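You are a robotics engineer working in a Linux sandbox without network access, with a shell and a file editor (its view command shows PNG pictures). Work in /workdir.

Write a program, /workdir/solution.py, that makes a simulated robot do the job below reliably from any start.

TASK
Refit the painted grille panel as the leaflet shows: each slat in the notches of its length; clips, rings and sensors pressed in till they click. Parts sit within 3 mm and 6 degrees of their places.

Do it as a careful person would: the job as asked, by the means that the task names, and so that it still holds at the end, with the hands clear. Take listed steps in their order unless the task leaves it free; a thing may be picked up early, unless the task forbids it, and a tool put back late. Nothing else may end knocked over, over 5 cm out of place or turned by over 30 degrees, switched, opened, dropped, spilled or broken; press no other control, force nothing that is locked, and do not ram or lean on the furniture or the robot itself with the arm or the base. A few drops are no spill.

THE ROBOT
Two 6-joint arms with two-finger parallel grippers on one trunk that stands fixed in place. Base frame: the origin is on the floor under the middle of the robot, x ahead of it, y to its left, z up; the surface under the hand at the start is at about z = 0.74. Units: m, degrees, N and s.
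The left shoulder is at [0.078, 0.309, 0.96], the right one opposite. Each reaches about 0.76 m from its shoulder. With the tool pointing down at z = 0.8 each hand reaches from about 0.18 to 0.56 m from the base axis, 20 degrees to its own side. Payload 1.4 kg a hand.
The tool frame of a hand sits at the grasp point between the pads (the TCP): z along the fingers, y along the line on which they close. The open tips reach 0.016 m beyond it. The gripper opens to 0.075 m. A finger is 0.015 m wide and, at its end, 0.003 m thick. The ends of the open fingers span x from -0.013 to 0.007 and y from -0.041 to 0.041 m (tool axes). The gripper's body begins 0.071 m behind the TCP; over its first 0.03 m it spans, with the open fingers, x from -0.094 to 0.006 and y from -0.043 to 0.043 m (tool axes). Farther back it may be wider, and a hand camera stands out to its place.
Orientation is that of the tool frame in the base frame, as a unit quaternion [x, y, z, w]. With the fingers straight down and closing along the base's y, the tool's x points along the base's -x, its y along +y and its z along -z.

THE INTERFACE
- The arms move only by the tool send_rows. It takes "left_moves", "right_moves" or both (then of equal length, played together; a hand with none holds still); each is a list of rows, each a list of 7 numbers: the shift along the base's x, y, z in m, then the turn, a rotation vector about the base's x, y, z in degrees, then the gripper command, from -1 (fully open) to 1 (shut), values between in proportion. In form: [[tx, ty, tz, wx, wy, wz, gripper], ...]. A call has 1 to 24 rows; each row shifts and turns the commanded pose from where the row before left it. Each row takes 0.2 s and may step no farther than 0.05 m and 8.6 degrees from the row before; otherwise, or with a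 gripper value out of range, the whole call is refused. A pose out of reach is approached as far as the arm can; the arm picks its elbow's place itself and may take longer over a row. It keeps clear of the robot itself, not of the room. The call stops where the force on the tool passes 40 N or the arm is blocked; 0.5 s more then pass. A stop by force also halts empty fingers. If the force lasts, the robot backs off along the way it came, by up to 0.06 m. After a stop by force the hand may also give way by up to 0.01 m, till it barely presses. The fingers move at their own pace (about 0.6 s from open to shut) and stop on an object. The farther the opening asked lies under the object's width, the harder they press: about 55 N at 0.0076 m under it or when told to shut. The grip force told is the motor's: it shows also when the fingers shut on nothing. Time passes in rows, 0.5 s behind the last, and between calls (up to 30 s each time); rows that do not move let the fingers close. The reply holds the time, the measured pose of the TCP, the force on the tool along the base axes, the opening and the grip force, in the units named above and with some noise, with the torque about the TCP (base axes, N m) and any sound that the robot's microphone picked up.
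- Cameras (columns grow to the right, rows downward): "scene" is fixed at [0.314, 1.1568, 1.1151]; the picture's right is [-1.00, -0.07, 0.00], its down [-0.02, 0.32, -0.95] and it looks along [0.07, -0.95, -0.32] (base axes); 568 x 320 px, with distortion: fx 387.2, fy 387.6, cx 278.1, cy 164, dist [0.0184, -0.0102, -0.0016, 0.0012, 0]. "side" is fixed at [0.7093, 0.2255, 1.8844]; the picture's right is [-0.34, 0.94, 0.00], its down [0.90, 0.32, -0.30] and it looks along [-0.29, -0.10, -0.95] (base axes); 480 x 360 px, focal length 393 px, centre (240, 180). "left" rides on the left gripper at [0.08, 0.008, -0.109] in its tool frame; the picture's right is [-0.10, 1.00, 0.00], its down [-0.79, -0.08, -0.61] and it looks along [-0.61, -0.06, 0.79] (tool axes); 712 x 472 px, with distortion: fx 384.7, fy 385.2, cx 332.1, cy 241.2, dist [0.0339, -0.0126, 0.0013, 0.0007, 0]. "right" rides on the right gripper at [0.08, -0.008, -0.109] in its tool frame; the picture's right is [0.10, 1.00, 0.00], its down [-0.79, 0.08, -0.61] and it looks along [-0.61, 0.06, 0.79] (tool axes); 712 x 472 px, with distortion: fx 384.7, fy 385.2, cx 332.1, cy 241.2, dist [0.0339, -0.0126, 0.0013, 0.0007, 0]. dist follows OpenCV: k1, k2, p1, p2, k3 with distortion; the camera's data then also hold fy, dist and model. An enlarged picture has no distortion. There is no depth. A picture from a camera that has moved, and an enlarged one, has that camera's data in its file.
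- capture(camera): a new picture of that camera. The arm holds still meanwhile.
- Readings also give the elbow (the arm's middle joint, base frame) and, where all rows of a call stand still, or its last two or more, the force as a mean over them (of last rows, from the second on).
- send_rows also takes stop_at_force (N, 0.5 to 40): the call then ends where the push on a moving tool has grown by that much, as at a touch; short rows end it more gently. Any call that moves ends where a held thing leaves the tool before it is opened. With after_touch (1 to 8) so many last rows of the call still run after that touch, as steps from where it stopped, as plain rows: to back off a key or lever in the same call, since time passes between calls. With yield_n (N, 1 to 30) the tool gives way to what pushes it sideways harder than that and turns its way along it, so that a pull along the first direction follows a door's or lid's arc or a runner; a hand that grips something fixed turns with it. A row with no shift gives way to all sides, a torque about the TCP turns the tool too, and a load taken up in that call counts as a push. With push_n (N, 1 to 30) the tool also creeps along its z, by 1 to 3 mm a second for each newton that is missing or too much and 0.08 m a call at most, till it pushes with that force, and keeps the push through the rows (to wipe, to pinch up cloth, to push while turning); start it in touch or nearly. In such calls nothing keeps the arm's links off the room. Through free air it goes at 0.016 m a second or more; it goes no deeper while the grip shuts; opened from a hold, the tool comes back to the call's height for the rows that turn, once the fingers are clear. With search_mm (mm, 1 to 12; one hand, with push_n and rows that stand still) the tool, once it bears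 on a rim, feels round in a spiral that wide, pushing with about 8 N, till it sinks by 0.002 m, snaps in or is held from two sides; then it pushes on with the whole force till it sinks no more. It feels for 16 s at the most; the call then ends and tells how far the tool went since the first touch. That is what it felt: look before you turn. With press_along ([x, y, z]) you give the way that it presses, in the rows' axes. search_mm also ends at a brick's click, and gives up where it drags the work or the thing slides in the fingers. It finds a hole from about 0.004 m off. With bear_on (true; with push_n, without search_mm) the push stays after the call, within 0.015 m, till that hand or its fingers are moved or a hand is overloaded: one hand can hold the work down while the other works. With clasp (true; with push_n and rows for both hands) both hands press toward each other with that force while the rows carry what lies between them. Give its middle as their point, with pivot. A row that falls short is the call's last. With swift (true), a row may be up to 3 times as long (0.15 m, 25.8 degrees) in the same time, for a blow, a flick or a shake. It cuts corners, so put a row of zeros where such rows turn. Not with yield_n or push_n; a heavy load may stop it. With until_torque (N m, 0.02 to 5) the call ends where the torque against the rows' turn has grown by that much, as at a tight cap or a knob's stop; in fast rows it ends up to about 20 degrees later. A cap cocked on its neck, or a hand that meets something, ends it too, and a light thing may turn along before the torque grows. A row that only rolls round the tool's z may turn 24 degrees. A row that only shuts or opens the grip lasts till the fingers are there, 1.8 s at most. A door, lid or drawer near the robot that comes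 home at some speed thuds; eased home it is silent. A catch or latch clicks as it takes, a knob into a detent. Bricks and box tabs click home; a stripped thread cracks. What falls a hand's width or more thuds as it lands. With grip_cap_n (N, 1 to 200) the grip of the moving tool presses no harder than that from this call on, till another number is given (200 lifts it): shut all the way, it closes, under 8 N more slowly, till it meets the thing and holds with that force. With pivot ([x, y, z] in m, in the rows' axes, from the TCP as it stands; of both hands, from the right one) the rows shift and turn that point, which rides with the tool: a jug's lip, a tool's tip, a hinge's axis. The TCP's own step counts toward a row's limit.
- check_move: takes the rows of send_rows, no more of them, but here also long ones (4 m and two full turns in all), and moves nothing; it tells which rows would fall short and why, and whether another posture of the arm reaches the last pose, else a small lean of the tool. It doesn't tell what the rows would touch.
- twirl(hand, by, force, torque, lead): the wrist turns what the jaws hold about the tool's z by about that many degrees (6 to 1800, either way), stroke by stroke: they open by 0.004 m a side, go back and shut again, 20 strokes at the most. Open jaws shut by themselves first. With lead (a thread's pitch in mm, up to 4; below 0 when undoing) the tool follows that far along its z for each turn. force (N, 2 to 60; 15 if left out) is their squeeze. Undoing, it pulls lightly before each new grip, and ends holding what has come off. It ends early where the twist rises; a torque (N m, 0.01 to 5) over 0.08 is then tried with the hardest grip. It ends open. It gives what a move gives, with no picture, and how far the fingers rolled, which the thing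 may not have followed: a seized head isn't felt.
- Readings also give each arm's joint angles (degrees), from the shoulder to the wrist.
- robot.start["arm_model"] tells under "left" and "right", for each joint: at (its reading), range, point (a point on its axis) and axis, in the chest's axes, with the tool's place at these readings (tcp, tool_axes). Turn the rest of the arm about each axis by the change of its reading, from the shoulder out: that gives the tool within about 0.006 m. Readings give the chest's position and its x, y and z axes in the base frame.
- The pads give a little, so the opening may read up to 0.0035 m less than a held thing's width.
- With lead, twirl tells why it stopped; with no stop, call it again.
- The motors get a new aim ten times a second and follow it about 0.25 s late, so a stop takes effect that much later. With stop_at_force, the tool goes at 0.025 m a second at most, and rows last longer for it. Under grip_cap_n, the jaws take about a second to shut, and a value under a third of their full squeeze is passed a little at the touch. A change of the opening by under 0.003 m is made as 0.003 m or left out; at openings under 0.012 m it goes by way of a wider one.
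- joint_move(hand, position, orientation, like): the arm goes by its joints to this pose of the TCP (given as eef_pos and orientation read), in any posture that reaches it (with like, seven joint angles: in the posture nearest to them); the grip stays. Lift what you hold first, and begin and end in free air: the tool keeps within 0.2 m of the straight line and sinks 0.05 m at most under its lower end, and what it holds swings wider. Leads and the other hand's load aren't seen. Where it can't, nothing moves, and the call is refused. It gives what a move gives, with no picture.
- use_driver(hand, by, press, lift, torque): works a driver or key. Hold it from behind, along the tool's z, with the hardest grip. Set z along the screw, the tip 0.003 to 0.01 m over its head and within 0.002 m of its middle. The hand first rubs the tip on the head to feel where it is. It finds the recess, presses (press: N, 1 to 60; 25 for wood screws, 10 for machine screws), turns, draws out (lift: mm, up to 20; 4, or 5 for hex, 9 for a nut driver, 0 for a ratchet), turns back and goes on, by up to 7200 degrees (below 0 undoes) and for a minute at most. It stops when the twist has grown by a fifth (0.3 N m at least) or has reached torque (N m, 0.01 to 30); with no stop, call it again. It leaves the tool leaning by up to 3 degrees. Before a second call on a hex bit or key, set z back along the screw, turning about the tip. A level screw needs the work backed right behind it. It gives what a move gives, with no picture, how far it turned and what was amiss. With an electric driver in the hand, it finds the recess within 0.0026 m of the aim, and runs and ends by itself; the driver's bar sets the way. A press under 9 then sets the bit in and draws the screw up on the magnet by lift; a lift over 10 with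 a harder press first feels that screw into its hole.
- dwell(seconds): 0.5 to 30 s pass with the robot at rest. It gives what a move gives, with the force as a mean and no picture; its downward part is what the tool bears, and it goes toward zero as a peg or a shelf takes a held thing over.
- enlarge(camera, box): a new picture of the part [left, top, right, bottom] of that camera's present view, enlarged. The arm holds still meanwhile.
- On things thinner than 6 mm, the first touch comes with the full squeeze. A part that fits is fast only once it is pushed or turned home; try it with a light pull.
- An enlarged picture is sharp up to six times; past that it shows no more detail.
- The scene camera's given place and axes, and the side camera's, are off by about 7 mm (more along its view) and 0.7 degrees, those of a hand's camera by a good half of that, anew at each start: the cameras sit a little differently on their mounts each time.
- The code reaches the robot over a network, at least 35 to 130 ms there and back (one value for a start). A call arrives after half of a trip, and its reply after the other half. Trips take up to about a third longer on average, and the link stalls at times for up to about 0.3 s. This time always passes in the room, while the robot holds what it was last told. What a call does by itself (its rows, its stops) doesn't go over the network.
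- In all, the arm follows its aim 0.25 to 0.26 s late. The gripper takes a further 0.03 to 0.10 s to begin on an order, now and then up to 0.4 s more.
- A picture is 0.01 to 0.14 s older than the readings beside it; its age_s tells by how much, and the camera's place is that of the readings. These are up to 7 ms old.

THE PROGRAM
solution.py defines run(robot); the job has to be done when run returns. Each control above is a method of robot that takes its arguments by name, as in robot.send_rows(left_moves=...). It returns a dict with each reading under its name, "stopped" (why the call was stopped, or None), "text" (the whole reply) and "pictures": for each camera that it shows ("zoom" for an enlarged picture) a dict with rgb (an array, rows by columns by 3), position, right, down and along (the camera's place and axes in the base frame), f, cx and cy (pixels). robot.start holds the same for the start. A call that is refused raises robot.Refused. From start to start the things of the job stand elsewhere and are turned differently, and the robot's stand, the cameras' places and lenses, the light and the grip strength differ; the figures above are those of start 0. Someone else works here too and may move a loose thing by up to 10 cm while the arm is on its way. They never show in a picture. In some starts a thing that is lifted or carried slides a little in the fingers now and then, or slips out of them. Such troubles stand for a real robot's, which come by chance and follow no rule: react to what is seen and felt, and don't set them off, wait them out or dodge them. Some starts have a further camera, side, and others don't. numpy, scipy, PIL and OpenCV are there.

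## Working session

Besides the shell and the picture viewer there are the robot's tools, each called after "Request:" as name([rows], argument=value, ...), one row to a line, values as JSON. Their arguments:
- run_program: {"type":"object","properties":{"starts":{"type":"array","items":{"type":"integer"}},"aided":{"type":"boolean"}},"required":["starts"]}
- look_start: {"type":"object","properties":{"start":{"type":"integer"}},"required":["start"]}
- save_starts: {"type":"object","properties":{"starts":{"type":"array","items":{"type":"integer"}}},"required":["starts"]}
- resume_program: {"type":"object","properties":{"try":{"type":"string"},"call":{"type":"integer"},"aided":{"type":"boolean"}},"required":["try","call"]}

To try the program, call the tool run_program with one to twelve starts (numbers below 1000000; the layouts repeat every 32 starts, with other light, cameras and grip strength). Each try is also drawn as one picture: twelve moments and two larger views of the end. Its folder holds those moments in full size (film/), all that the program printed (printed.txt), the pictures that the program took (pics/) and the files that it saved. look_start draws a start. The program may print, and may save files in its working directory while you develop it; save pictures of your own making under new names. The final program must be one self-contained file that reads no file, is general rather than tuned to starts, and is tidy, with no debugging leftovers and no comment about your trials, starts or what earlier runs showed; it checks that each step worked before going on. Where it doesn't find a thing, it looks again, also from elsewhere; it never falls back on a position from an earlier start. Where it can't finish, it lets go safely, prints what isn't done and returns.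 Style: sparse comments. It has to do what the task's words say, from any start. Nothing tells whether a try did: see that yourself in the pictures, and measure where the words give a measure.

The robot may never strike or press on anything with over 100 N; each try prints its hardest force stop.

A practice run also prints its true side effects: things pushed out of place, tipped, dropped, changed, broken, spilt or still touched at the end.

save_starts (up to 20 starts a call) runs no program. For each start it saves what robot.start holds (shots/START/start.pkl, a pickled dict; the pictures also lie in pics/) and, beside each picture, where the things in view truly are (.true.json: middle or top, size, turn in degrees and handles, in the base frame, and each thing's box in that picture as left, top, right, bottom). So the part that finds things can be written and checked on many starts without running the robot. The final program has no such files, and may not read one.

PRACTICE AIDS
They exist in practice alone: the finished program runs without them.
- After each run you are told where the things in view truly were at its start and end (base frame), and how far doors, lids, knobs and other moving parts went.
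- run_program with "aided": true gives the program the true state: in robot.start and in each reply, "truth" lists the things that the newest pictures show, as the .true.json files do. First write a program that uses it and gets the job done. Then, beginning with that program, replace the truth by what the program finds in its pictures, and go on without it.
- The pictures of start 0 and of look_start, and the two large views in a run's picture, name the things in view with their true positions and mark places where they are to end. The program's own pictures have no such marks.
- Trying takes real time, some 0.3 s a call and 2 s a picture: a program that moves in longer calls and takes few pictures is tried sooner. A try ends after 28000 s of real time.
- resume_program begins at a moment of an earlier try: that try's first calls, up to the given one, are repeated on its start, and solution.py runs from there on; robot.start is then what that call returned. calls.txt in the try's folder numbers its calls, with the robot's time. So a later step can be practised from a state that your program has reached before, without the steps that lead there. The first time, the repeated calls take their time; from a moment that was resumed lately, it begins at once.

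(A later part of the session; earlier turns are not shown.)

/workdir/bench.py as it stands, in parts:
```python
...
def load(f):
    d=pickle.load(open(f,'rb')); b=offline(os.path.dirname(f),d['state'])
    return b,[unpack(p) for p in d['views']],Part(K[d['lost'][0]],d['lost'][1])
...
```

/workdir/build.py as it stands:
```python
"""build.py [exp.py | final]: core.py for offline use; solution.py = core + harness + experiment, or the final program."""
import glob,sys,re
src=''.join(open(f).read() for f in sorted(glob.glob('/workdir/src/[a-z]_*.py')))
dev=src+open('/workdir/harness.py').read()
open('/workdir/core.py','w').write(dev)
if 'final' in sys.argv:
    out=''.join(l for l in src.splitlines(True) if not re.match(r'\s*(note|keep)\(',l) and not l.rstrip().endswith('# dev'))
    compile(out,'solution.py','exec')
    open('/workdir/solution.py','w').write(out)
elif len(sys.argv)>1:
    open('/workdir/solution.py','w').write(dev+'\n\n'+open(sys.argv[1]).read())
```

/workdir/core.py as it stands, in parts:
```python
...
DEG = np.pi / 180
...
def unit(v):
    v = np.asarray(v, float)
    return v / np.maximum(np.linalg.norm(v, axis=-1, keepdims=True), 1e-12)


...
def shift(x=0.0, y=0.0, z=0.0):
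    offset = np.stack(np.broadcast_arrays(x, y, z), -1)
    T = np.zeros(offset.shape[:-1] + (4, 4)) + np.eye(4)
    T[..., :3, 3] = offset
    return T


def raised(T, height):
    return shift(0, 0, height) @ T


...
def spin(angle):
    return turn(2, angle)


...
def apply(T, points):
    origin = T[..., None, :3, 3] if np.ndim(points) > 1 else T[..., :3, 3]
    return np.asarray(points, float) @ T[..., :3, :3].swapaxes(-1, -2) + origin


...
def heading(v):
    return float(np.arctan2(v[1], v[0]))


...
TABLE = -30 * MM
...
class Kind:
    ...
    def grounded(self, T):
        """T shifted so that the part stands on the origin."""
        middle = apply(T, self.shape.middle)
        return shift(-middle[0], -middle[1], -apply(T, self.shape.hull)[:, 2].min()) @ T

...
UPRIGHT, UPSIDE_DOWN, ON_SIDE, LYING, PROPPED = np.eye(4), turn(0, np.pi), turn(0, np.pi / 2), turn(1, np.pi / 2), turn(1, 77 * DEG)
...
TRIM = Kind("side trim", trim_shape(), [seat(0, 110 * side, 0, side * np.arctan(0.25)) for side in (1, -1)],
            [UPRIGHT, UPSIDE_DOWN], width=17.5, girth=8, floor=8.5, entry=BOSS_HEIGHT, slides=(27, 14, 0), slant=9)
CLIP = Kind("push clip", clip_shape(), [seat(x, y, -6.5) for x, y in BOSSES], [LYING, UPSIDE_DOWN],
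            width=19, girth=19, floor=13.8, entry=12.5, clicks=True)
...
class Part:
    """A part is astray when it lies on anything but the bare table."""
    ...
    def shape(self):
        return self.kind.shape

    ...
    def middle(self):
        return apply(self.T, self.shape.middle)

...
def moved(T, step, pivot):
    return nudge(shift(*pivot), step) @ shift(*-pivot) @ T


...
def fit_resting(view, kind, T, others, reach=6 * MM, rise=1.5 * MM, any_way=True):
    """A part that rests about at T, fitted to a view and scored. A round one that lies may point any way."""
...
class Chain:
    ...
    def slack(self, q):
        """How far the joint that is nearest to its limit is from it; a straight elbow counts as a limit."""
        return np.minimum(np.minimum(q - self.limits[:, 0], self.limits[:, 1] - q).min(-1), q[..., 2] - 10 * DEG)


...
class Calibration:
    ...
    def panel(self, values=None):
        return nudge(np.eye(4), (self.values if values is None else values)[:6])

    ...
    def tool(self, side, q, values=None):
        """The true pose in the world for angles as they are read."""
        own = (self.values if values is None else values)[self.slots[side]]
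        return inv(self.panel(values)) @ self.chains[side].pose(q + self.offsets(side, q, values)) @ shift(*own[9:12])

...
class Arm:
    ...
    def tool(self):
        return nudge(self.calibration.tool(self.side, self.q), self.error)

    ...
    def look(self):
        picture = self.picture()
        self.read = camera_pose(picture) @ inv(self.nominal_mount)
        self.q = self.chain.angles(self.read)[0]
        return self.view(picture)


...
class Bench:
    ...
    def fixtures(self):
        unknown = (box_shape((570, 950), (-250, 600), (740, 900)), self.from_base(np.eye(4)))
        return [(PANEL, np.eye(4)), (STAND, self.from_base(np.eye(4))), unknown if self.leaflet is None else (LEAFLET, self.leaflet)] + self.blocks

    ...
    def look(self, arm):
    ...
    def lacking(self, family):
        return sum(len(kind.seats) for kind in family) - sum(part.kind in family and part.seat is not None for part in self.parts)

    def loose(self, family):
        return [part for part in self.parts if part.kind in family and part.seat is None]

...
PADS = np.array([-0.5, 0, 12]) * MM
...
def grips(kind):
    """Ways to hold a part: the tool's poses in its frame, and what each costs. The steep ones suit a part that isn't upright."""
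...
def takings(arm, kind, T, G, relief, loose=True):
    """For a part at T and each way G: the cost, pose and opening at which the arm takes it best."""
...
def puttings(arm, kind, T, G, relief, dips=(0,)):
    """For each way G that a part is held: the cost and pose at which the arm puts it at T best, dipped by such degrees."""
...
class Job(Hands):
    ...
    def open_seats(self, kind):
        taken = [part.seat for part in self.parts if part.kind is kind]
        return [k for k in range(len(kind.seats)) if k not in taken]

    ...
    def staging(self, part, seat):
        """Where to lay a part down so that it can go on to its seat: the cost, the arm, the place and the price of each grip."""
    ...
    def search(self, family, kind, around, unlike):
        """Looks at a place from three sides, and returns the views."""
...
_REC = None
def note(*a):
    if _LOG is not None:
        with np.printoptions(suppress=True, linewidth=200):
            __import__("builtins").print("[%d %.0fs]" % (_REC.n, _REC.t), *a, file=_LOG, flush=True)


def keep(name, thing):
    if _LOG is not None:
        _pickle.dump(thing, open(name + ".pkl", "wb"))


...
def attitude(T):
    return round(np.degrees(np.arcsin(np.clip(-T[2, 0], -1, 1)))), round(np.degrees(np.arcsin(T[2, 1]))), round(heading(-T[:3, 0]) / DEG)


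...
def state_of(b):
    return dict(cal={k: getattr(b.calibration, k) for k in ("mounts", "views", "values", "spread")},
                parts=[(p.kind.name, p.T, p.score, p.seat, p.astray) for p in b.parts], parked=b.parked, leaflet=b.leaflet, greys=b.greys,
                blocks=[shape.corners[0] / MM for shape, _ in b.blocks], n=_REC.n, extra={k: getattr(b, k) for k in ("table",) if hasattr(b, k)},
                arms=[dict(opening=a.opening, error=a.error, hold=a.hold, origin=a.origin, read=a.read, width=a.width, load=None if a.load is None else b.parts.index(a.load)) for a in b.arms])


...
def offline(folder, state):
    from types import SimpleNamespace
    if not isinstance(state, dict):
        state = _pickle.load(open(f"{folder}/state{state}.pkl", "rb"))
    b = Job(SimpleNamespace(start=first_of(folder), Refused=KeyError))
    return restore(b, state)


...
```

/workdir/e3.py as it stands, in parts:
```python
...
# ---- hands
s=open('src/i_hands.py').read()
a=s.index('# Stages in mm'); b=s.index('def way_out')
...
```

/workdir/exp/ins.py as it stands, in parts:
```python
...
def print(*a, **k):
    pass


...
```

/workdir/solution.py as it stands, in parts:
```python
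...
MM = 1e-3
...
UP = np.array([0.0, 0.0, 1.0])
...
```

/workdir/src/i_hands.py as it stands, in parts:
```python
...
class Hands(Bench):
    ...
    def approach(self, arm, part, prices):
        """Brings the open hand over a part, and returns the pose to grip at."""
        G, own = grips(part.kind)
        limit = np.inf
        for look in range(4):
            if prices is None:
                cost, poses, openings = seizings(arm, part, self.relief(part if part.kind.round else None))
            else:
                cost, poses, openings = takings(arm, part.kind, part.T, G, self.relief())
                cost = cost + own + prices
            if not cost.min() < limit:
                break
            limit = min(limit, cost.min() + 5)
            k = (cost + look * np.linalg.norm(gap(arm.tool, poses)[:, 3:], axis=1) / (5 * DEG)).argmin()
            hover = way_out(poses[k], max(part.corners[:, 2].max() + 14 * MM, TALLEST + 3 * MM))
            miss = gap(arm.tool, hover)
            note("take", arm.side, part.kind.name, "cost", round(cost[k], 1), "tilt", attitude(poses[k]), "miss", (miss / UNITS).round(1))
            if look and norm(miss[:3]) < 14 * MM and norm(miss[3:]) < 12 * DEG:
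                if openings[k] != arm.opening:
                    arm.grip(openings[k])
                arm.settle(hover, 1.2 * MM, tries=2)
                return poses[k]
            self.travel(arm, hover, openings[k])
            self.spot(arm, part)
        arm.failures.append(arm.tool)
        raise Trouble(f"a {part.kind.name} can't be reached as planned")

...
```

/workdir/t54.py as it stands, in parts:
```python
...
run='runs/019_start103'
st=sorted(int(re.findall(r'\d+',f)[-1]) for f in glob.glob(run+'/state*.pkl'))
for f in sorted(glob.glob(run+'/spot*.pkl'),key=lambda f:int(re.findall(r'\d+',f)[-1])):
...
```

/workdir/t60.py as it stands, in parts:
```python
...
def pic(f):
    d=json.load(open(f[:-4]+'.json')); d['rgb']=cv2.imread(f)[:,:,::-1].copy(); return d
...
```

View /workdir/tmp/a.png

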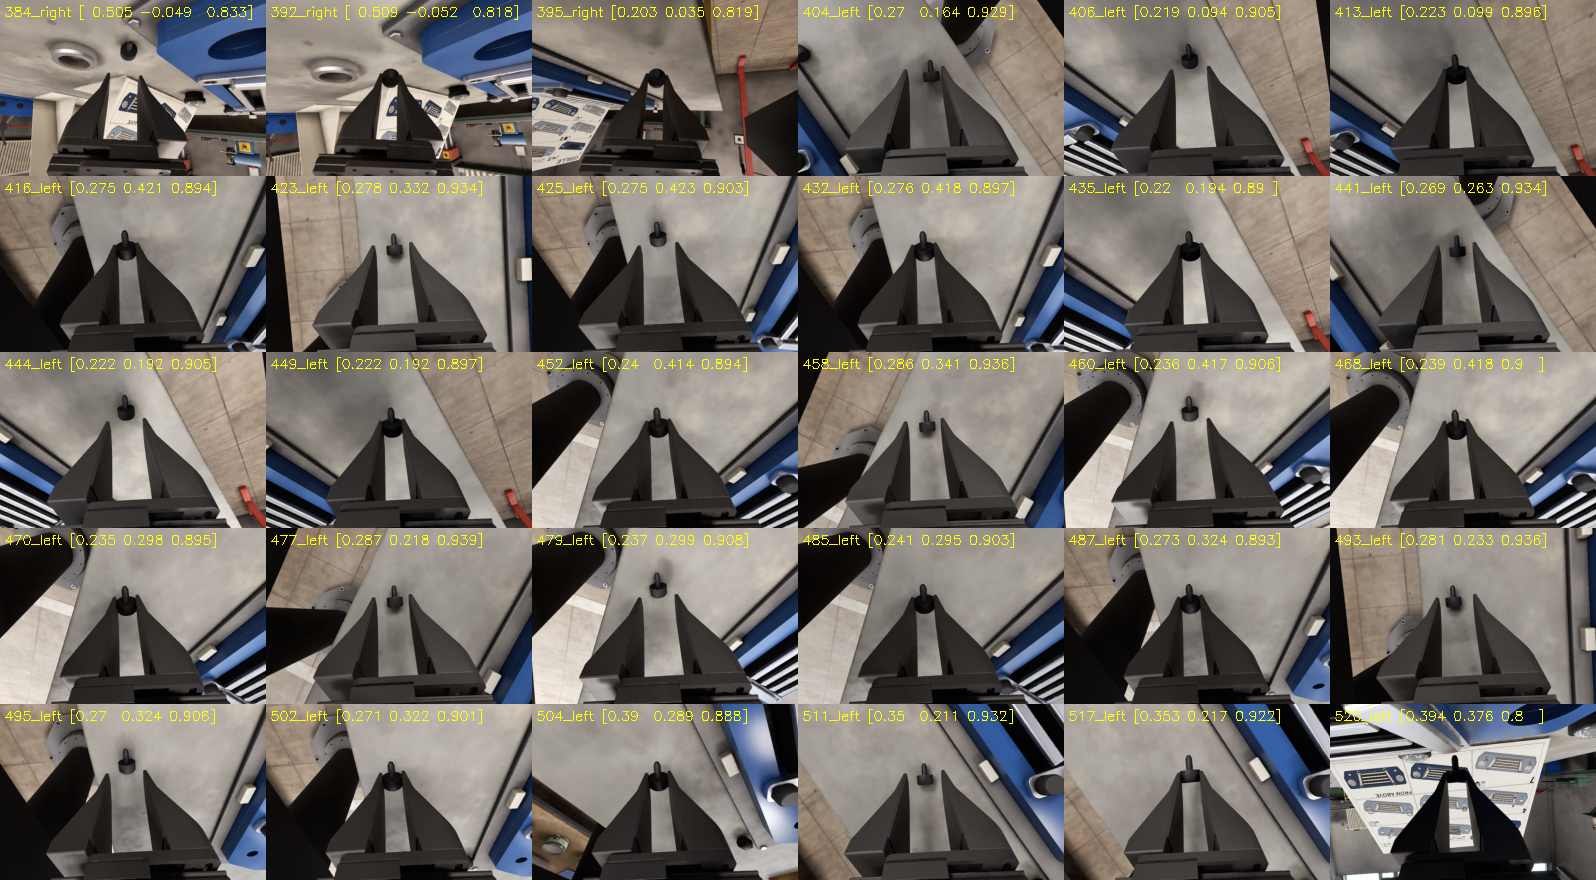

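```bash
cd /workdir && python3 - <<'EOF'
import re,glob
for d in ['027_start320','027_start323','027_start326','027_start331','022_start163','022_start171']:
    L=open(f'runs/{d}/log.txt').read().splitlines()
    L=[l for l in L if re.search(r'take |spot |laid|Trying|reached|gripped|present',l)]
    for i,l in enumerate(L):
        if 'spot push clip' in l and i+1<len(L):
            n=l.split()[0]
            nxt=L[i+1]
            if not (nxt.startswith(n) and 'take' in nxt and nxt.split()[1]==l.split()[1]):
                print('==',d)
                for x in L[max(0,i-2):i+2]: print('   ',re.sub(r' +',' ',x.replace('np.float64',''))[:150])
EOF
grep -n "def strain" -A14 src/f_plan.py src/h_grasp.py | cut -d- -f3- | cut -c1-170; sed -n '66,112p' src/h_grasp.py; grep -n "DETOUR =" src/*.py
```

```text
== 027_start320
    [322 591s] present miss [ 1.3 -0.6 -2. -0.2 -0.3 -0.2]
    [339 611s] take left push clip cost 2.0 tilt (-34, 0, 95) miss [-162.8 -39.2 -32.2 -28.2 25.7 92.2]
    [341 615s] spot push clip 0.01 (0.04, 0.21, 31) moved [-15.2 17.2 -0.1] False
    [378 668s] take left push clip cost 5.9 tilt (53, 0, -9) miss [ 164.5 -644.7 -190.3 22.6 -44.1 -60.8]
== 027_start320
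    [341 615s] spot push clip 0.01 (0.04, 0.21, 31) moved [-15.2 17.2 -0.1] False
    [378 668s] take left push clip cost 5.9 tilt (53, 0, -9) miss [ 164.5 -644.7 -190.3 22.6 -44.1 -60.8]
    [382 683s] spot push clip 0.68 (0.68, 1.0, 46) moved [15.2 -3.6 -5. ] True
    [382 683s] TROUBLE a push clip can't be reached as planned
== 027_start323
    [264 524s] present miss [ 0.3 1.4 -0.4 -1.6 -0.2 0.2]
    [281 546s] take right push clip cost 2.7 tilt (-28, 0, 16) miss [-256.2 -272.4 -33. -19. 44.2 -12.6]
    [283 549s] spot push clip 0.88 (0.88, 1.0, 69) moved [-5.6 0.3 2.4] False
    [283 549s] TROUBLE a push clip can't be reached as planned
== 027_start326
    [275 536s] present miss [ 1.1 0.8 0.7 -0. 0.5 0.2]
    [299 573s] take right push clip cost 6.3 tilt (40, 0, -12) miss [ 234.2 240.7 -186.9 -16.3 -26.6 43.1]
    [302 582s] spot push clip 0.57 (0.57, 1.0, 49) moved [ 0.4 -0.9 3.5] True
    [302 582s] TROUBLE a push clip can't be reached as planned
== 027_start326
    [302 582s] TROUBLE a push clip can't be reached as planned
    [302 582s] take right push clip cost 2.9 tilt (11, 0, -13) miss [-6.7 -1.7 3. 5.5 27.4 -2.1]
    [304 587s] spot push clip 0.55 (0.55, 1.0, 66) moved [-2.9 2.8 0.4] True
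    [304 587s] TROUBLE a push clip can't be reached as planned
== 027_start331
    [228 455s] present miss [ 1. -0.1 -4.4 -0.2 -0.3 -0. ]
    [245 478s] take right push clip cost 2.7 tilt (-27, 0, 12) miss [-203.6 -282.3 -30.8 12.6 15.6 101.7]
    [247 483s] spot push clip 0.85 (0.85, 1.0, 68) moved [-3.2 5. 2. ] False
    [247 483s] TROUBLE a push clip can't be reached as planned
== 022_start163
    [295 553s] spot push clip 0.86 (0.86, 1.0, 70) moved [-6.7 0.7 2.3] False
    [295 553s] take right push clip cost 2.7 tilt (-25, 0, 17) miss [ -3.1 -10.1 3.6 15.9 2. -0.9]
    [297 555s] spot push clip 0.84 (0.84, 1.0, 65) moved [-1. 0.4 1.9] False
    [297 555s] TROUBLE a push clip can't be reached as planned
== 022_start171
    [256 518s] present miss [-1.5 3. -2.8 0.2 0.3 0.3]
    [275 547s] take right push clip cost 8.5 tilt (37, 8, 15) miss [ 43.9 11.1 -32.9 63.6 -1.2 -112.1]
    [277 552s] spot push clip 0.99 (0.99, 1.0, 9) moved [-10.5 -6.3 -1.6] True
    [277 552s] TROUBLE a push clip can't be reached as planned
== 022_start171
    [335 650s] laid down [ 0.4 0.5 -0. 0.1 0.2 -0. ] [-0.8 -3.6 0.7]
    [337 652s] take left push clip cost 2.2 tilt (-36, 0, 60) miss [ 74. -233.1 -186.4 -32.8 23.3 4.3]
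    [341 663s] spot push clip 0.83 (0.83, 1.0, 57) moved [ 0.6 13. 2.3] True
    [341 663s] TROUBLE a push clip can't be reached as planned
src/f_plan.py:44:def strain(arm, poses):
    """What poses cost for being near the arm's limits; infinite beyond them."""
    q, short = arm.calibration.angles(arm.side, poses)
    slack = arm.chain.slack(q)
    return np.where((short > 0) | (slack < 3 * DEG), np.inf, 2 * np.maximum(1 - slack / (18 * DEG), 0) ** 2)


def misgivings(arm, poses):
    """What poses cost for being like those at which the arm has failed."""
    near = [(np.linalg.norm(poses[:, :3, 3] - T[:3, 3], axis=1) < 50 * MM) & ((poses[:, :3, :3] * T[:3, :3]).sum((1, 2)) > 1 + 2 * np.cos(20 * DEG))
            for T in arm.failures]
    return 3.0 * sum(near)


def route(arm, goal, points, relief, above=14 * MM):
def takings(arm, kind, T, G, relief, loose=True):
    """For a part at T and each way G: the cost, pose and opening at which the arm takes it best."""
    ways = [(6, span((8 if kind in (CLIP, SENSOR) else 32) * loose, 8), (0,))]
    if loose and not kind.round:
        ways.append((13, span(24, 12), (-45, -30, -15, 15, 30, 45)))
    options = []
    for margin, leans, twists in ways:
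        opening = min(kind.width + 2 * margin * MM, OPEN)
        poses, cost = stances(kind, T, G, leans, twists)
        tips = hand_points(opening, np.zeros(3))
        rise = np.maximum(kind.foot(T)[..., None, None] + 2.4 * MM - apply(poses, tips[tips[:, 2] > 15 * MM, :3])[..., 2].min(-1), 0)
        poses[..., 2, 3] += rise
        cost = cost + np.where(rise > 5 * MM, np.inf, rise / (2 * MM)) + berth(arm, poses, opening, relief) + (margin > 6)
        options.append((cost, poses, np.full(cost.shape, opening)))
    return best_of(*(np.concatenate(column, T.ndim - 1) for column in zip(*options)))


def seizings(arm, part, relief):
    """Grips from above that will lift a part however it lies: their costs, poses and openings."""
    kind = part.kind
    yaws = np.arange(36) * 10 * DEG if kind.round else heading(part.T[:3, 0]) + np.array([0, np.pi])
    slides, depths = np.unique(np.r_[kind.slides, 0, -kind.slides]), np.array([7, 5, 3, 0]) * MM
    leans = span((42 if kind.round else 24) * DEG, 6 * DEG)
    slide, yaw, tilt, lean, depth = grid(slides, yaws, span(63 * DEG, 3 * DEG), leans, depths).T
    facing = spin(yaw) @ turn(0, lean)
    across, up = facing[:, :3, 1], facing[:, :3, 2]
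    tips = apply(part.T, np.c_[slide, 0 * slide, 0 * slide + kind.girth]) - up * depth[:, None]
    tips[:, 2] = np.maximum(tips[:, 2], kind.foot(part.T) + 2.4 * MM)
    extents, heights = (axis @ part.corners.T - (axis * tips).sum(1)[:, None] for axis in (across, up))
    low, high = (sign * np.where(heights > -2 * MM, sign * extents, 0).max(1) for sign in (-1, 1))
    poses, widths = shift(*(tips + across * (low + high)[:, None] / 2).T) @ facing @ pinches(tilt), high - low
    openings = np.minimum(np.round(widths / (3 * MM) + 4) * 3 * MM, OPEN)
    cost = (tilt / (40 * DEG)) ** 2 + np.abs(lean) / (8 * DEG) + np.abs(widths - kind.width) / (3 * MM) + ((7 * MM - depth) / (2 * MM)) ** 2
    cost += np.abs(np.abs(slide) - kind.slides[0]) / (20 * MM)
    for opening in np.unique(openings):
        cost[openings == opening] += berth(arm, poses[openings == opening], opening, relief)
    return cost, poses, openings


def dipped(poses, degrees):
    return poses @ shift(*PADS) @ turn(1, -degrees * DEG) @ shift(*-PADS)


def puttings(arm, kind, T, G, relief, dips=(0,)):
    """For each way G that a part is held: the cost and pose at which the arm puts it at T best, dipped by such degrees."""
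    poses, cost = stances(kind, T, G, span(6, 2))
    poses = np.concatenate([dipped(poses, dip) for dip in dips], -3)
src/h_grasp.py:7:DETOUR = 9.0
```

```bash
cd /workdir && python3 build.py >/dev/null; ls runs/027_start322/state*.pkl | sed 's/.*state//; s/.pkl//' | sort -n | tr '\n' ' '; head -5 t60.py; cat > t70.py <<'EOF'
import sys, time, glob
from core import *
def states(folder): return sorted(int(f.split('state')[-1][:-4]) for f in glob.glob(folder+'/state*.pkl'))
for folder in sys.argv[1:]:
    folder='runs/'+folder
    for n in states(folder):
        b=offline(folder,n)
        if not b.lacking([TRIM]): break
    relief=None
    for seat in range(4):
        part=max(b.loose([CLIP]),key=lambda p:p.middle[0]*(1 if seat%2 else -1))
        t=time.process_time()
        cost,arm,place,prices=b.staging(part,seat)
        t=time.process_time()-t
        if place is None: continue
        relief=b.relief(part); G,own=grips(CLIP)
        mid=apply(place,CLIP.shape.middle)
        trials=np.array([shift(*mid+(dx,dy,0))@spin(a*DEG)@shift(*-mid)@place for dx,dy,a in [(0,0,0),(0,0,6),(0,0,-6),(0,0,14),(0,0,-14),(.006,0,0),(-.006,0,0),(0,.006,0),(0,-.006,0),(0,.014,0),(0,-.014,0)]])
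        c=np.min([(takings(a,CLIP,trials,G,relief)[0]+own+puttings(a,CLIP,CLIP.seats[seat],G,relief)[0]).min(1) for a in b.arms],0)
        print(folder[5:],seat,round(cost,1),(apply(b.calibration.panel(),mid)*1000).round()[:2],round(heading(place[:3,2])/DEG),c.round(1),'%.1fs'%t)
EOF
python3 t70.py 027_start322 027_start320 027_start329 2>&1 | tail -20
```

```text
54 82 119 146 172 200 230 263 280 309 327 356 371 417 423 447 478 502 528 553 586 618 625 661 696 import sys,glob,json,pickle,copy,numpy as np,cv2,os
import core
from core import *
S0=pickle.load(open(sorted(glob.glob('shots/*/start.pkl'))[0],'rb'))
def pic(f):
027_start322 0 3.2 [251. 286.] 60 [2. 2. 2. 2. 2. 2. 2. 2. 2. 2. 2.] 0.7s
027_start322 1 8.1 [331. 304.] -90 [2.  2.2 2.  6.  2.  2.  2.  2.  2.  2.  2. ] 0.5s
027_start322 2 3.2 [251. 286.] 60 [2. 2. 2. 2. 2. 2. 2. 2. 2. 2. 2.] 0.6s
027_start322 3 8.1 [331. 304.] -90 [2.  2.2 2.  6.  2.  2.  2.  2.  2.  2.  2. ] 0.6s
027_start320 0 3.3 [261. 315.] 60 [2.  2.  2.  2.  2.2 2.  2.  2.  2.  2.  2. ] 0.7s
027_start320 1 7.6 [282. 136.] -90 [2.  2.  2.  2.1 2.  2.  2.  2.  2.  2.  2. ] 0.6s
027_start320 2 3.3 [261. 315.] 60 [2.  2.  2.  2.  2.2 2.  2.  2.  2.  2.  2. ] 0.8s
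027_start320 3 7.6 [282. 136.] -90 [2.  2.  2.  2.1 2.  2.  2.  2.  2.  2.  2. ] 0.6s
027_start329 0 3.2 [ 268. -238.] -90 [2. 2. 2. 2. 2. 2. 2. 2. 2. 2. 2.] 0.6s
027_start329 1 inf [236. 201.] -90 [ 2.  2.  2.  2. inf  2.  2.  2.  2.  2.  2.] 0.5s
027_start329 2 3.2 [ 268. -238.] -90 [2. 2. 2. 2. 2. 2. 2. 2. 2. 2. 2.] 0.6s
027_start329 3 5.3 [ 289. -277.] -60 [2. 2. 2. 2. 2. 2. 2. 2. 2. 2. 2.] 0.5s
```

```bash
cd /workdir && python3 - <<'EOF'
def sub(path, old, new):
    s = open(path).read()
    assert s.count(old) == 1, (path, old, s.count(old))
    open(path, "w").write(s.replace(old, new))
sub("src/i_hands.py", '''            if not cost.min() < limit:
                break
''', '''            if not cost.min() < limit:
                note("GIVE UP", look, round(cost.min(), 1), round(limit, 1), np.round(part.T[:3, 2], 2), (part.middle / MM).round(1))
                keep("giveup%d" % _REC.n, (state_of(self), self.parts.index(part), arm.side, prices))
                break
''')
EOF
python3 build.py final && cmp solution.py final_039.py && echo final-unchanged; python3 build.py exp/job.py
```

```text
final-unchanged
```

Request:
run_program(starts=[354,345])

```text
start 354: the program ran to its end; ended at 973 s after 581 calls; force stops 0; side effects: none; picture: runs/040_start354/film.png
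truly, at the start (base frame, m): shortest slat middle [0.315, 0.131, 0.751], turned -88.0 degrees; short slat middle [0.257, 0.38, 0.751], turned -101.0 degrees; long slat middle [0.276, 0.022, 0.751], turned -85.0 degrees; longest slat middle [0.35, 0.383, 0.751], turned -87.0 degrees; side trim middle [0.376, 0.61, 0.748], turned 4.0 degrees; fog light middle [0.574, 0.525, 0.757], turned 93.0 degrees; side trim middle [0.577, -0.249, 0.748], turned -70.0 degrees; fog light middle [0.617, 0.31, 0.757], turned 142.0 degrees; fog light ring middle [0.483, 0.575, 0.747], turned -165.0 degrees; fog light ring middle [0.67, 0.021, 0.747], turned -93.0 degrees; parking sensor middle [0.539, 0.721, 0.753], turned -67.0 degrees; parking sensor middle [0.454, 0.663, 0.753], turned -72.0 degrees; push clip middle [0.377, 0.041, 0.749], turned -160.0 degrees; push clip middle [0.594, 0.045, 0.749], turned -137.0 degrees; push clip middle [0.368, 0.11, 0.749], turned 178.0 degrees; push clip middle [0.688, -0.107, 0.749], turned -15.0 degrees
truly, at the end (base frame, m): shortest slat middle [0.441, 0.248, 0.771], turned 91.0 degrees; short slat middle [0.468, 0.248, 0.771], turned -89.0 degrees; long slat middle [0.494, 0.249, 0.771], turned 91.0 degrees; longest slat middle [0.519, 0.249, 0.771], turned -89.0 degrees; side trim middle [0.48, 0.359, 0.778], turned -75.0 degrees; fog light middle [0.5, 0.43, 0.771], turned 84.0 degrees; side trim middle [0.482, 0.139, 0.778], turned -104.0 degrees; fog light middle [0.504, 0.068, 0.771], turned 146.0 degrees; fog light ring middle [0.5, 0.43, 0.777], turned -16.0 degrees; fog light ring middle [0.504, 0.068, 0.777], turned -121.0 degrees; parking sensor middle [0.434, 0.415, 0.767], turned -102.0 degrees; parking sensor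 middle [0.438, 0.083, 0.767], turned -160.0 degrees; push clip middle [0.422, 0.344, 0.776], turned 137.0 degrees; push clip middle [0.538, 0.126, 0.776], turned 149.0 degrees; push clip middle [0.536, 0.374, 0.776], turned -157.0 degrees; push clip middle [0.424, 0.153, 0.776], turned 169.0 degrees
Trying again: a push clip was put back.

start 345: the program ran to its end; ended at 1171 s after 682 calls; force stops 0; side effects: none; picture: runs/040_start345/film.png
truly, at the start (base frame, m): shortest slat middle [0.282, -0.054, 0.751], turned -82.0 degrees; short slat middle [0.219, 0.222, 0.751], turned -94.0 degrees; long slat middle [0.236, -0.044, 0.751], turned -88.0 degrees; longest slat middle [0.283, 0.231, 0.751], turned -91.0 degrees; side trim middle [0.322, 0.235, 0.748], turned 177.0 degrees; fog light middle [0.364, 0.474, 0.757], turned -142.0 degrees; side trim middle [0.269, -0.195, 0.748], turned -96.0 degrees; fog light middle [0.47, -0.205, 0.757], turned 19.0 degrees; fog light ring middle [0.508, 0.427, 0.747], turned 91.0 degrees; fog light ring middle [0.624, -0.26, 0.747], turned 116.0 degrees; parking sensor middle [0.403, 0.403, 0.753], turned 5.0 degrees; parking sensor middle [0.459, 0.566, 0.753], turned 8.0 degrees; push clip middle [0.333, -0.077, 0.751], turned 160.0 degrees; push clip middle [0.441, -0.418, 0.749], turned 165.0 degrees; push clip middle [0.529, -0.297, 0.749], turned -58.0 degrees; push clip middle [0.258, -0.26, 0.749], turned 135.0 degrees
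truly, at the end (base frame, m): shortest slat middle [0.391, 0.1, 0.771], turned -90.0 degrees; short slat middle [0.416, 0.101, 0.771], turned -89.0 degrees; long slat middle [0.443, 0.101, 0.771], turned -89.0 degrees; longest slat middle [0.469, 0.1, 0.771], turned -89.0 degrees; side trim middle [0.429, 0.21, 0.778], turned -75.0 degrees; fog light middle [0.45, 0.282, 0.771], turned -141.0 degrees; side trim middle [0.431, -0.01, 0.778], turned -104.0 degrees; fog light middle [0.453, -0.081, 0.771], turned 19.0 degrees; fog light ring middle [0.45, 0.281, 0.777], turned 30.0 degrees; fog light ring middle [0.454, -0.081, 0.777], turned 109.0 degrees; parking sensor middle [0.385, 0.266, 0.767], turned 4.0 degrees; parking sensor middle [0.388, -0.066, 0.767], turned 139.0 degrees; push clip middle [0.374, 0.004, 0.776], turned 168.0 degrees; push clip middle [0.488, -0.023, 0.776], turned 171.0 degrees; push clip middle [0.372, 0.195, 0.776], turned 172.0 degrees; clip block middle [0.415, -0.29, 0.748], turned -90.0 degrees
Trying again: a push clip can't be reached as planned.
Trying again: a push clip can't be reached as planned.
Trying again: a push clip can't be reached as planned.
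Trying again: a push clip won't go in.
Trying again: a push clip was put back.
```

```bash
cd /workdir && grep -h "felt\|gripped" runs/040_start3*/log.txt | grep -A1 felt | tr '\n' ';' | cut -c1-400; echo; grep -B4 "GIVE UP" runs/040_start345/log.txt | grep -v "locate\|paint" | sed -E 's/np.float64//g; s/ +/ /g' | cut -c1-150; grep -h "laid down" runs/040_start354/log.txt | cut -c1-100; ls runs/040_start345/giveup*; grep -n "def relief" -A12 src/g_bench.py; grep -n "def fit_resting" -A28 src/*.py | cut -d- -f3- | cut -c1-180
```

```text
[182 356s] felt 17.2;[183 358s] gripped 17.0;[211 418s] felt 17.5;[212 419s] gripped 17.2;--;[173 321s] felt 17.2;[174 322s] gripped 16.8;[199 377s] felt 17.1;[200 378s] gripped 16.9;

[240 490s] travel right [-244. -581. 208.] miss [-1.1 -1.8 -0.1] [ 0.4 -0.3 -0.5] None
[241 495s] travel left [-114. -169. 22.] miss [ 2.2 0.4 -0.3] [-0.3 -0.5 0.2] None
[242 495s] spot push clip 0.7 (0.7, 1.0, 48) moved [-15.4 5.1 1.1] True
[242 495s] GIVE UP 1 inf 9.8 [ 0.91 -0.39 -0.15] [-112.8 -171.5 -19. ]
--
[314 613s] travel right [-243. -581. 208.] miss [-0.4 -2.4 -1. ] [-0.1 -0.2 -0.3] None
[315 618s] travel left [-111. -172. 24.] miss [ 0.2 0.2 -2.6] [ 0.2 -0.1 0.3] None
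[316 618s] spot push clip 0.75 (0.75, 1.0, 68) moved [12.7 -5.3 0.5] True
[316 618s] GIVE UP 1 inf 5.8 [-0.9 0.41 -0.1 ] [-100.1 -176.8 -19. ]
--
[316 618s] take left push clip cost 5.9 tilt (51, 0, -25) miss [ -1.8 3.9 -4. -12. -27. -0.4]
[317 622s] travel left [-117. -169. 22.] miss [-3.6 -0.4 0.2] [ 0.7 -0. -0.6] None
[318 622s] spot push clip 0.69 (0.69, 1.0, 48) moved [-11. 4.8 -0.3] True
[318 622s] GIVE UP 1 inf 10.9 [ 0.91 -0.42 -0.06] [-111.2 -172. -19. ]
[273 508s]   laid down [ 0.3  0.3  1.  -0.2 -0.1  0. ] [-0.7  0.1  9.4]
[316 572s]   laid down [-0.7 -0.2  0.1 -0.3  0.   0. ] [-1.4 -3.2  4.5]
runs/040_start345/giveup242.pkl
runs/040_start345/giveup316.pkl
runs/040_start345/giveup318.pkl
33:    def relief(self, but=None):
34-        if not self.surveyed:
35-            return Relief(self.fixtures() + [(box_shape((-750, 650), (-900, 900), (-30, 50)), np.eye(4))])
36-        if self.fixed is None:
37-            self.fixed = Relief(self.fixtures())
38-        return Relief(self.placed(but), self.fixed)
39-
40-    def outline_of(self, arm):
41-        points = hand_points(arm.opening if arm.load is None else arm.width, arm.mount[:3, 3])
42-        if arm.load is None:
43-            return points
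44-        load = apply(arm.hold, arm.load.shape.points)
45-        return np.vstack([points, np.c_[load, np.zeros(len(load))]])
src/d_search.py:194:def fit_resting(view, kind, T, others, reach=6 * MM, rise=1.5 * MM, any_way=True):
    """A part that rests about at T, fitted to a view and scored. A round one that lies may point any way."""
    middle = apply(T, kind.shape.middle)
    axes = spin(0 if kind.round else heading(T[:3, 0]))[:3, :3]
    across = span(reach, 1.2 * MM)
    grazing = angle_between(view.eye - middle, UP) > 55 * DEG
    offsets = grid(across if kind.round else [0], across, span(3 * MM * grazing, 1.5 * MM)) @ axes.T
    lying = kind.round and abs(T[2, 2]) < 0.99
    fits = []
    for yaw in np.arange(8 if lying and any_way else 1) * np.pi / 4:
        start = moved(T, np.r_[0, 0, 0, 0, 0, yaw], middle)
        turns = span(16 * DEG, 8 * DEG) if lying else [0] if kind.round else span(reach / 0.12, 0.7 * DEG)
        poses = nudged(start, np.array([np.r_[offset, 0, 0, a] for offset in offsets for a in turns]), middle)
        scores = edge_scores(view, kind.shape, start, poses, others)
        if not kind.round:
            start = poses[scores.argmax()]
            along = span((8 if kind in SLATS else 2) * reach, MM)
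            poses = start @ shift(along)
            scores = edge_scores(view, kind.shape, start, poses, others) - 0.5 * np.abs(along)
        fits.append((scores.max(), poses[scores.argmax()]))
    best = Part(kind, T, 0.0)
    for _, start in sorted(fits, key=lambda item: -item[0])[:3]:
        level = 4 * DEG if lying else 0.4 * DEG
        fit = refine([view], kind.shape, start, (4 * MM, 4 * MM, rise, level, level, 10 * DEG), None, others)
        like, sight = likeness(view, kind.shape, fit.T, others)
        if fit.score * like > best.score:
            best.T, best.score, best.sight, best.edges = fit.T, fit.score * like, sight, fit.score
            best.dev = (round(fit.score, 2), round(float(like), 2), fit.count)  # dev
    return best
```

```bash
cd /workdir && cat t60.py | cut -c1-200; python3 - <<'EOF'
import cv2,numpy as np
t=[cv2.resize(cv2.imread(f'runs/039_start354/pics/{n}_left.png')[110:250,280:420],(280,280),interpolation=cv2.INTER_CUBIC) for n in (404,423,441,458,511)]
cv2.imwrite('tmp/a.png',np.hstack(t))
EOF
```

```text
import sys,glob,json,pickle,copy,numpy as np,cv2,os
import core
from core import *
S0=pickle.load(open(sorted(glob.glob('shots/*/start.pkl'))[0],'rb'))
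def pic(f):
    d=json.load(open(f[:-4]+'.json')); d['rgb']=cv2.imread(f)[:,:,::-1].copy(); return d
def bench(run):
    st=dict(S0); st['pictures']=dict(S0['pictures'])
    for side in ('left','right'):
        read=pose(Rotation.from_quat(S0[side+'_orientation']).as_matrix(),S0[side+'_eef_pos'])
        nm=inv(read)@camera_pose(S0['pictures'][side])
        p=pic(f'runs/{run}/pics/000_{side}.png'); st['pictures'][side]=p
        r=camera_pose(p)@inv(nm); st[side+'_orientation']=Rotation.from_matrix(r[:3,:3]).as_quat(); st[side+'_eef_pos']=r[:3,3]
    class R:
        start=st
        class Refused(Exception): pass
    b=Bench(R())
    for arm in b.arms:
        m,s=fit_fingers([View(st['pictures'][arm.side],arm.nominal_mount)],arm.width)
        if s>0.7: b.calibration.mounts[arm.side]=m
        arm.width=0.0005
    return b
def pics(run):
    return sorted((f for f in glob.glob(f'runs/{run}/pics/*.png') if '/000_' not in f),key=lambda f:int(os.path.basename(f).split('_')[0]))
def view_from(b,f):
    arm=b.arms['right' in os.path.basename(f)]; p=pic(f); arm.picture=lambda:p
    return arm,arm.look()
if __name__=='__main__':
  for run in sys.argv[1:]:
    b=bench(run); arm,view=view_from(b,pics(run)[0])
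    cov=b.calibration.doubt(arm.side,arm.q); out=[]
    for half in (0,np.pi):
        share,start=sight_panel(view,half+span(87*DEG,3*DEG))
        start=refine([view],PANEL,start,4*cov,view.eye,[],((16,8),(12,6)),np.eye(4)).T
        fit=pin_down([view],PANEL,start,4*cov,view.eye,[],0.8,np.eye(4),np.diag([3*MM]*3+[0.7*DEG]*3)**2)
        out.append(f"share {share:.3f} score {fit.score:.2f} n {fit.count:3d} yaw {heading(fit.T[:3,0])/DEG:6.1f} at {(fit.T[:2,3]/MM).round()}")
    print(run,' | '.join(out),flush=True)
```

View /workdir/tmp/a.png

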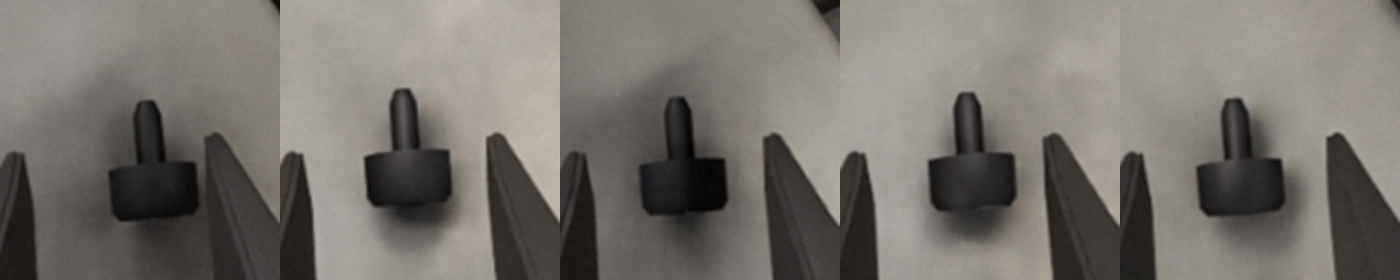

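```bash
cd /workdir && cp final_039.py solution.py && python3 build.py >/dev/null; cat > t71.py <<'EOF'
import sys, glob, json, core
from core import *
import t60
folder='runs/040_start354'
for n in sorted(int(f.split('state')[-1][:-4]) for f in glob.glob(folder+'/state*.pkl')):
    b=offline(folder,n)
    if b.lacking([CLIP])<=3: break
b.parts=[p for p in b.parts if p.kind is not CLIP or p.seat is not None]
arm=b.arms[0]; arm.width=0.031
G,own=grips(CLIP)
for k in (404,423,441,458,477,493,511):
    p=t60.pic(f'runs/039_start354/pics/{k}_left.png'); arm.picture=lambda:p
    arm.error=np.zeros(6); view=arm.look(); tool=arm.tool
    tip=apply(tool,PADS); guess=np.r_[tip[:2],TABLE]
    x=-tool[:3,0]
    best=None
    for d in (-12,0,12):
        T=CLIP.grounded(spin(heading(x))@LYING) ; T=shift(*guess)@T; T=shift(*(guess-apply(T,CLIP.shape.middle))*(1,1,0))@shift(*(unit(x*(1,1,0))*d*MM))@T
        s=fit_resting(view,CLIP,T,b.fixtures(),12*MM,1.5*MM)
        if best is None or s.score>best.score: best=s
    part=Part(CLIP,raised(best.T,TABLE+9.5*MM-best.middle[2]),best.score); b.parts.append(part)
    relief=b.relief(); out=[]
    for seat in b.open_seats(CLIP):
        pr=puttings(arm,CLIP,CLIP.seats[seat],G,relief)[0]
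        c,poses,_=takings(arm,CLIP,part.T,G,relief); t=c+own+pr; j=t.argmin()
        out.append((seat,round(t[j],1),round(c[j],1),attitude(poses[j])[0],int(np.isfinite(t).sum())))
    print(k,round(best.score,2),'axis',part.T[:3,2].round(2),'mid',(best.middle/MM).round(),'tool',attitude(tool),'slack',round(arm.chain.slack(arm.q)/DEG),out)
    b.parts.pop()
EOF
python3 t71.py 2>&1 | sed 's/np.float64//g' | tail -12 | cut -c1-260; grep -n "class Relief" -A34 src/f_plan.py | cut -d- -f2- | cut -c1-170
```

```text
404 0.89 axis [ 0.49  0.87 -0.01] mid [-222.  -97.  -19.] tool (-36, 0, 60) slack 47 [(0, (2.4), (0.2), -34, 5), (1, (3.4), (0.2), -34, 2), (3, (3.4), (0.2), -34, 1)]
423 0.82 axis [-0.   -1.   -0.01] mid [-218.   97.  -19.] tool (-36, 0, -90) slack 36 [(0, (2.4), (0.2), -34, 5), (1, (3.4), (0.2), -34, 2), (3, (3.4), (0.2), -34, 1)]
441 0.9 axis [ 0.5   0.87 -0.01] mid [-220.    1.  -19.] tool (-36, 0, 60) slack 35 [(0, (2.4), (0.2), -34, 2), (1, (3.4), (0.2), -34, 2), (3, (3.4), (0.2), -34, 1)]
458 0.83 axis [ 0.5  -0.86 -0.01] mid [-217.  100.  -19.] tool (-36, 0, -60) slack 34 [(0, (2.4), (0.2), -33, 2), (1, (3.4), (0.2), -33, 2), (3, (3.4), (0.2), -33, 1)]
477 0.78 axis [ 0.5  -0.87 -0.01] mid [-217.  -22.  -18.] tool (-36, 0, -60) slack 19 [(0, (2.4), (0.2), -33, 2), (1, (3.4), (0.2), -33, 2), (3, (3.4), (0.2), -33, 1)]
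493 0.78 axis [ 0.   -1.   -0.01] mid [-222.   -3.  -19.] tool (-35, 0, -90) slack 36 [(0, (2.4), (0.2), -33, 2), (1, (3.4), (0.2), -33, 2), (3, (3.4), (0.2), -33, 1)]
511 0.88 axis [-0.5  -0.87 -0.01] mid [-140.  -23.  -19.] tool (-36, 0, -120) slack 44 [(0, (2.4), (0.2), -34, 7), (1, (3.4), (0.2), -34, 3), (3, (3.4), (0.2), -34, 1)]
5:class Relief:
    """How high everything stands over the table, in whole mm on a 1 mm grid, widened by each of MARGINS."""

    LOW, CELLS, MARGINS = np.array([-0.75, -0.9]), (1400, 1800), (0, 2, 5, 12)

    def __init__(self, placed, under=None):
        heights = np.zeros(self.CELLS, np.uint8) if under is None else under.maps[0].copy()
        for shape, T in placed:
            for corners, planes in zip(shape.corners, Scene([(shape, T)]).planes):
                cells = (apply(T, corners)[:, :2] - self.LOW) / MM
                low, high = np.clip([cells.min(0), cells.max(0) + 1], 0, self.CELLS).astype(int)
                x, y = (self.LOW[k] + (np.arange(low[k], high[k]) + 0.5) * MM for k in (0, 1))
                top, bottom = np.full((len(x), len(y)), 9.0), np.full((len(x), len(y)), -9.0)
                for a, b, c, d in np.unique(planes, axis=0):
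                    level = -(a * x[:, None] + b * y + d) / (c if abs(c) > 1e-6 else 1e-6)
                    top, bottom = (np.minimum(top, level), bottom) if c > -1e-6 else (top, np.maximum(bottom, level))
                patch = heights[low[0]:high[0], low[1]:high[1]]
                patch[:] = np.maximum(patch, np.clip((top - TABLE) / MM + 0.5, 0, 255) * (top > bottom))
        self.maps = np.array([cv2.dilate(heights, cv2.getStructuringElement(cv2.MORPH_ELLIPSE, (2 * m + 1,) * 2)) for m in self.MARGINS])

    def height(self, points, level=0):
        cell = np.clip((points[..., :2] - self.LOW) / MM, 0, np.array(self.CELLS) - 1).astype(np.int32)
        return self.maps[level, cell[..., 0], cell[..., 1]] * MM + TABLE

    def depth(self, poses, points, level, floor=TABLE):
        """How far points riding on each pose lie under the relief; those marked for it keep 5 mm more away."""
        wide = points[:, 3].astype(int)
        levels, result = np.maximum(level, 2 * wide), []
        for batch in batches(poses, 500):
            placed = apply(batch.astype(np.float32), points[:, :3])
            result.append((np.maximum(self.height(placed, levels), floor) + 5 * MM * wide - placed[..., 2]).max(1))
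        return np.concatenate(result + [[]])


def tool_turn(yaw, tilt=0.0, lean=0.0):
```

```bash
cd /workdir && cat >> t71.py <<'EOF'
print('--- pitch sensitivity')
part=Part(CLIP,shift(-0.218,0.097,TABLE)@spin(-np.pi/2)@CLIP.grounded(LYING),0.9)
for d in (-8,-6,-4,-3,-2,-1,0,1,2,3,4,6):
    T=moved(part.T,np.r_[0,0,0,d*DEG,0,0],part.middle); q=Part(CLIP,T,0.9); b.parts.append(q); relief=b.relief()
    c,poses,_=takings(arm,CLIP,T,G,relief); out=[]
    for seat in (0,1,3):
        t=c+own+puttings(arm,CLIP,CLIP.seats[seat],G,relief)[0]; out.append((round(t.min(),1),attitude(poses[t.argmin()])[0]))
    print(d,T[2,2].round(2),out); b.parts.pop()
EOF
python3 t71.py 2>&1 | sed 's/np.float64//g' | tail -13; grep -h "GIVE UP\|spot push clip" runs/040_start354/log.txt | cut -c1-110; python3 - <<'EOF'
import glob,pickle,numpy as np
z=[]
for f in glob.glob('/workdir/runs/02[79]_start*/spot*.pkl')+glob.glob('/workdir/runs/040_start*/spot*.pkl'):
    v,name,T,T0=pickle.load(open(f,'rb'))
    if name=='push clip' and abs(T[2,2])<0.6: z.append((np.degrees(np.arcsin(T0[2,2])),np.degrees(np.arcsin(T[2,2]))))
z=np.array(z); print(len(z),'pitch after spot: percentiles',np.percentile(z[:,1],[2,10,25,50,75,90,98]).round(1),'change',np.percentile(z[:,1]-z[:,0],[2,10,25,50,75,90,98]).round(1))
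EOF
```

```text
--- pitch sensitivity
-8 0.14 [((1.8), -34), ((1.8), -34), ((1.8), -34)]
-6 0.1 [((1.8), -36), ((1.8), -36), ((1.8), -36)]
-4 0.07 [((2.0), -35), ((2.0), -35), ((2.0), -35)]
-3 0.05 [((2.0), -36), ((2.0), -36), ((2.0), -36)]
-2 0.03 [((2.2), -34), ((2.2), -34), ((2.2), -34)]
-1 0.02 [((2.2), -35), ((2.2), -35), ((2.2), -35)]
0 0.0 [((2.2), -36), ((2.2), -36), ((2.2), -36)]
1 -0.02 [((2.4), -34), ((3.4), -34), ((3.4), -34)]
2 -0.03 [((2.4), -35), ((3.4), -35), ((3.4), -35)]
3 -0.05 [((2.4), -36), ((3.4), -36), ((3.4), -36)]
4 -0.07 [((2.7), -34), ((7.7), -34), ((inf), 40)]
6 -0.1 [((2.7), -36), ((7.7), -36), ((inf), 42)]
[224 440s] spot push clip 0.9 (0.9, 1.0, 47) moved [ 3.1 -2.2 -2.6] False
[263 496s] spot push clip 0.7 (0.7, 1.0, 71) moved [-1.7  1.7 -0.3] True
[277 513s] spot push clip 0.9 (0.9, 1.0, 69) moved [3.9 0.1 1.1] False
[305 557s] spot push clip 0.86 (0.86, 1.0, 54) moved [-2.   0.3 -0.7] True
[322 585s] spot push clip 0.85 (0.85, 1.0, 72) moved [ 1.7 -0.6  1.8] False
[352 635s] spot push clip 0.62 (0.62, 1.0, 62) moved [-2.8  1.3  0.5] True
[376 684s] spot push clip 0.88 (0.88, 1.0, 69) moved [ 2.3 -2.8  2.4] False
120 pitch after spot: percentiles [-5.5 -2.1 -1.3 -0.6  0.6  3.6  5.8] change [-4.4 -2.6 -1.1 -0.   1.   3.8  5. ]
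```

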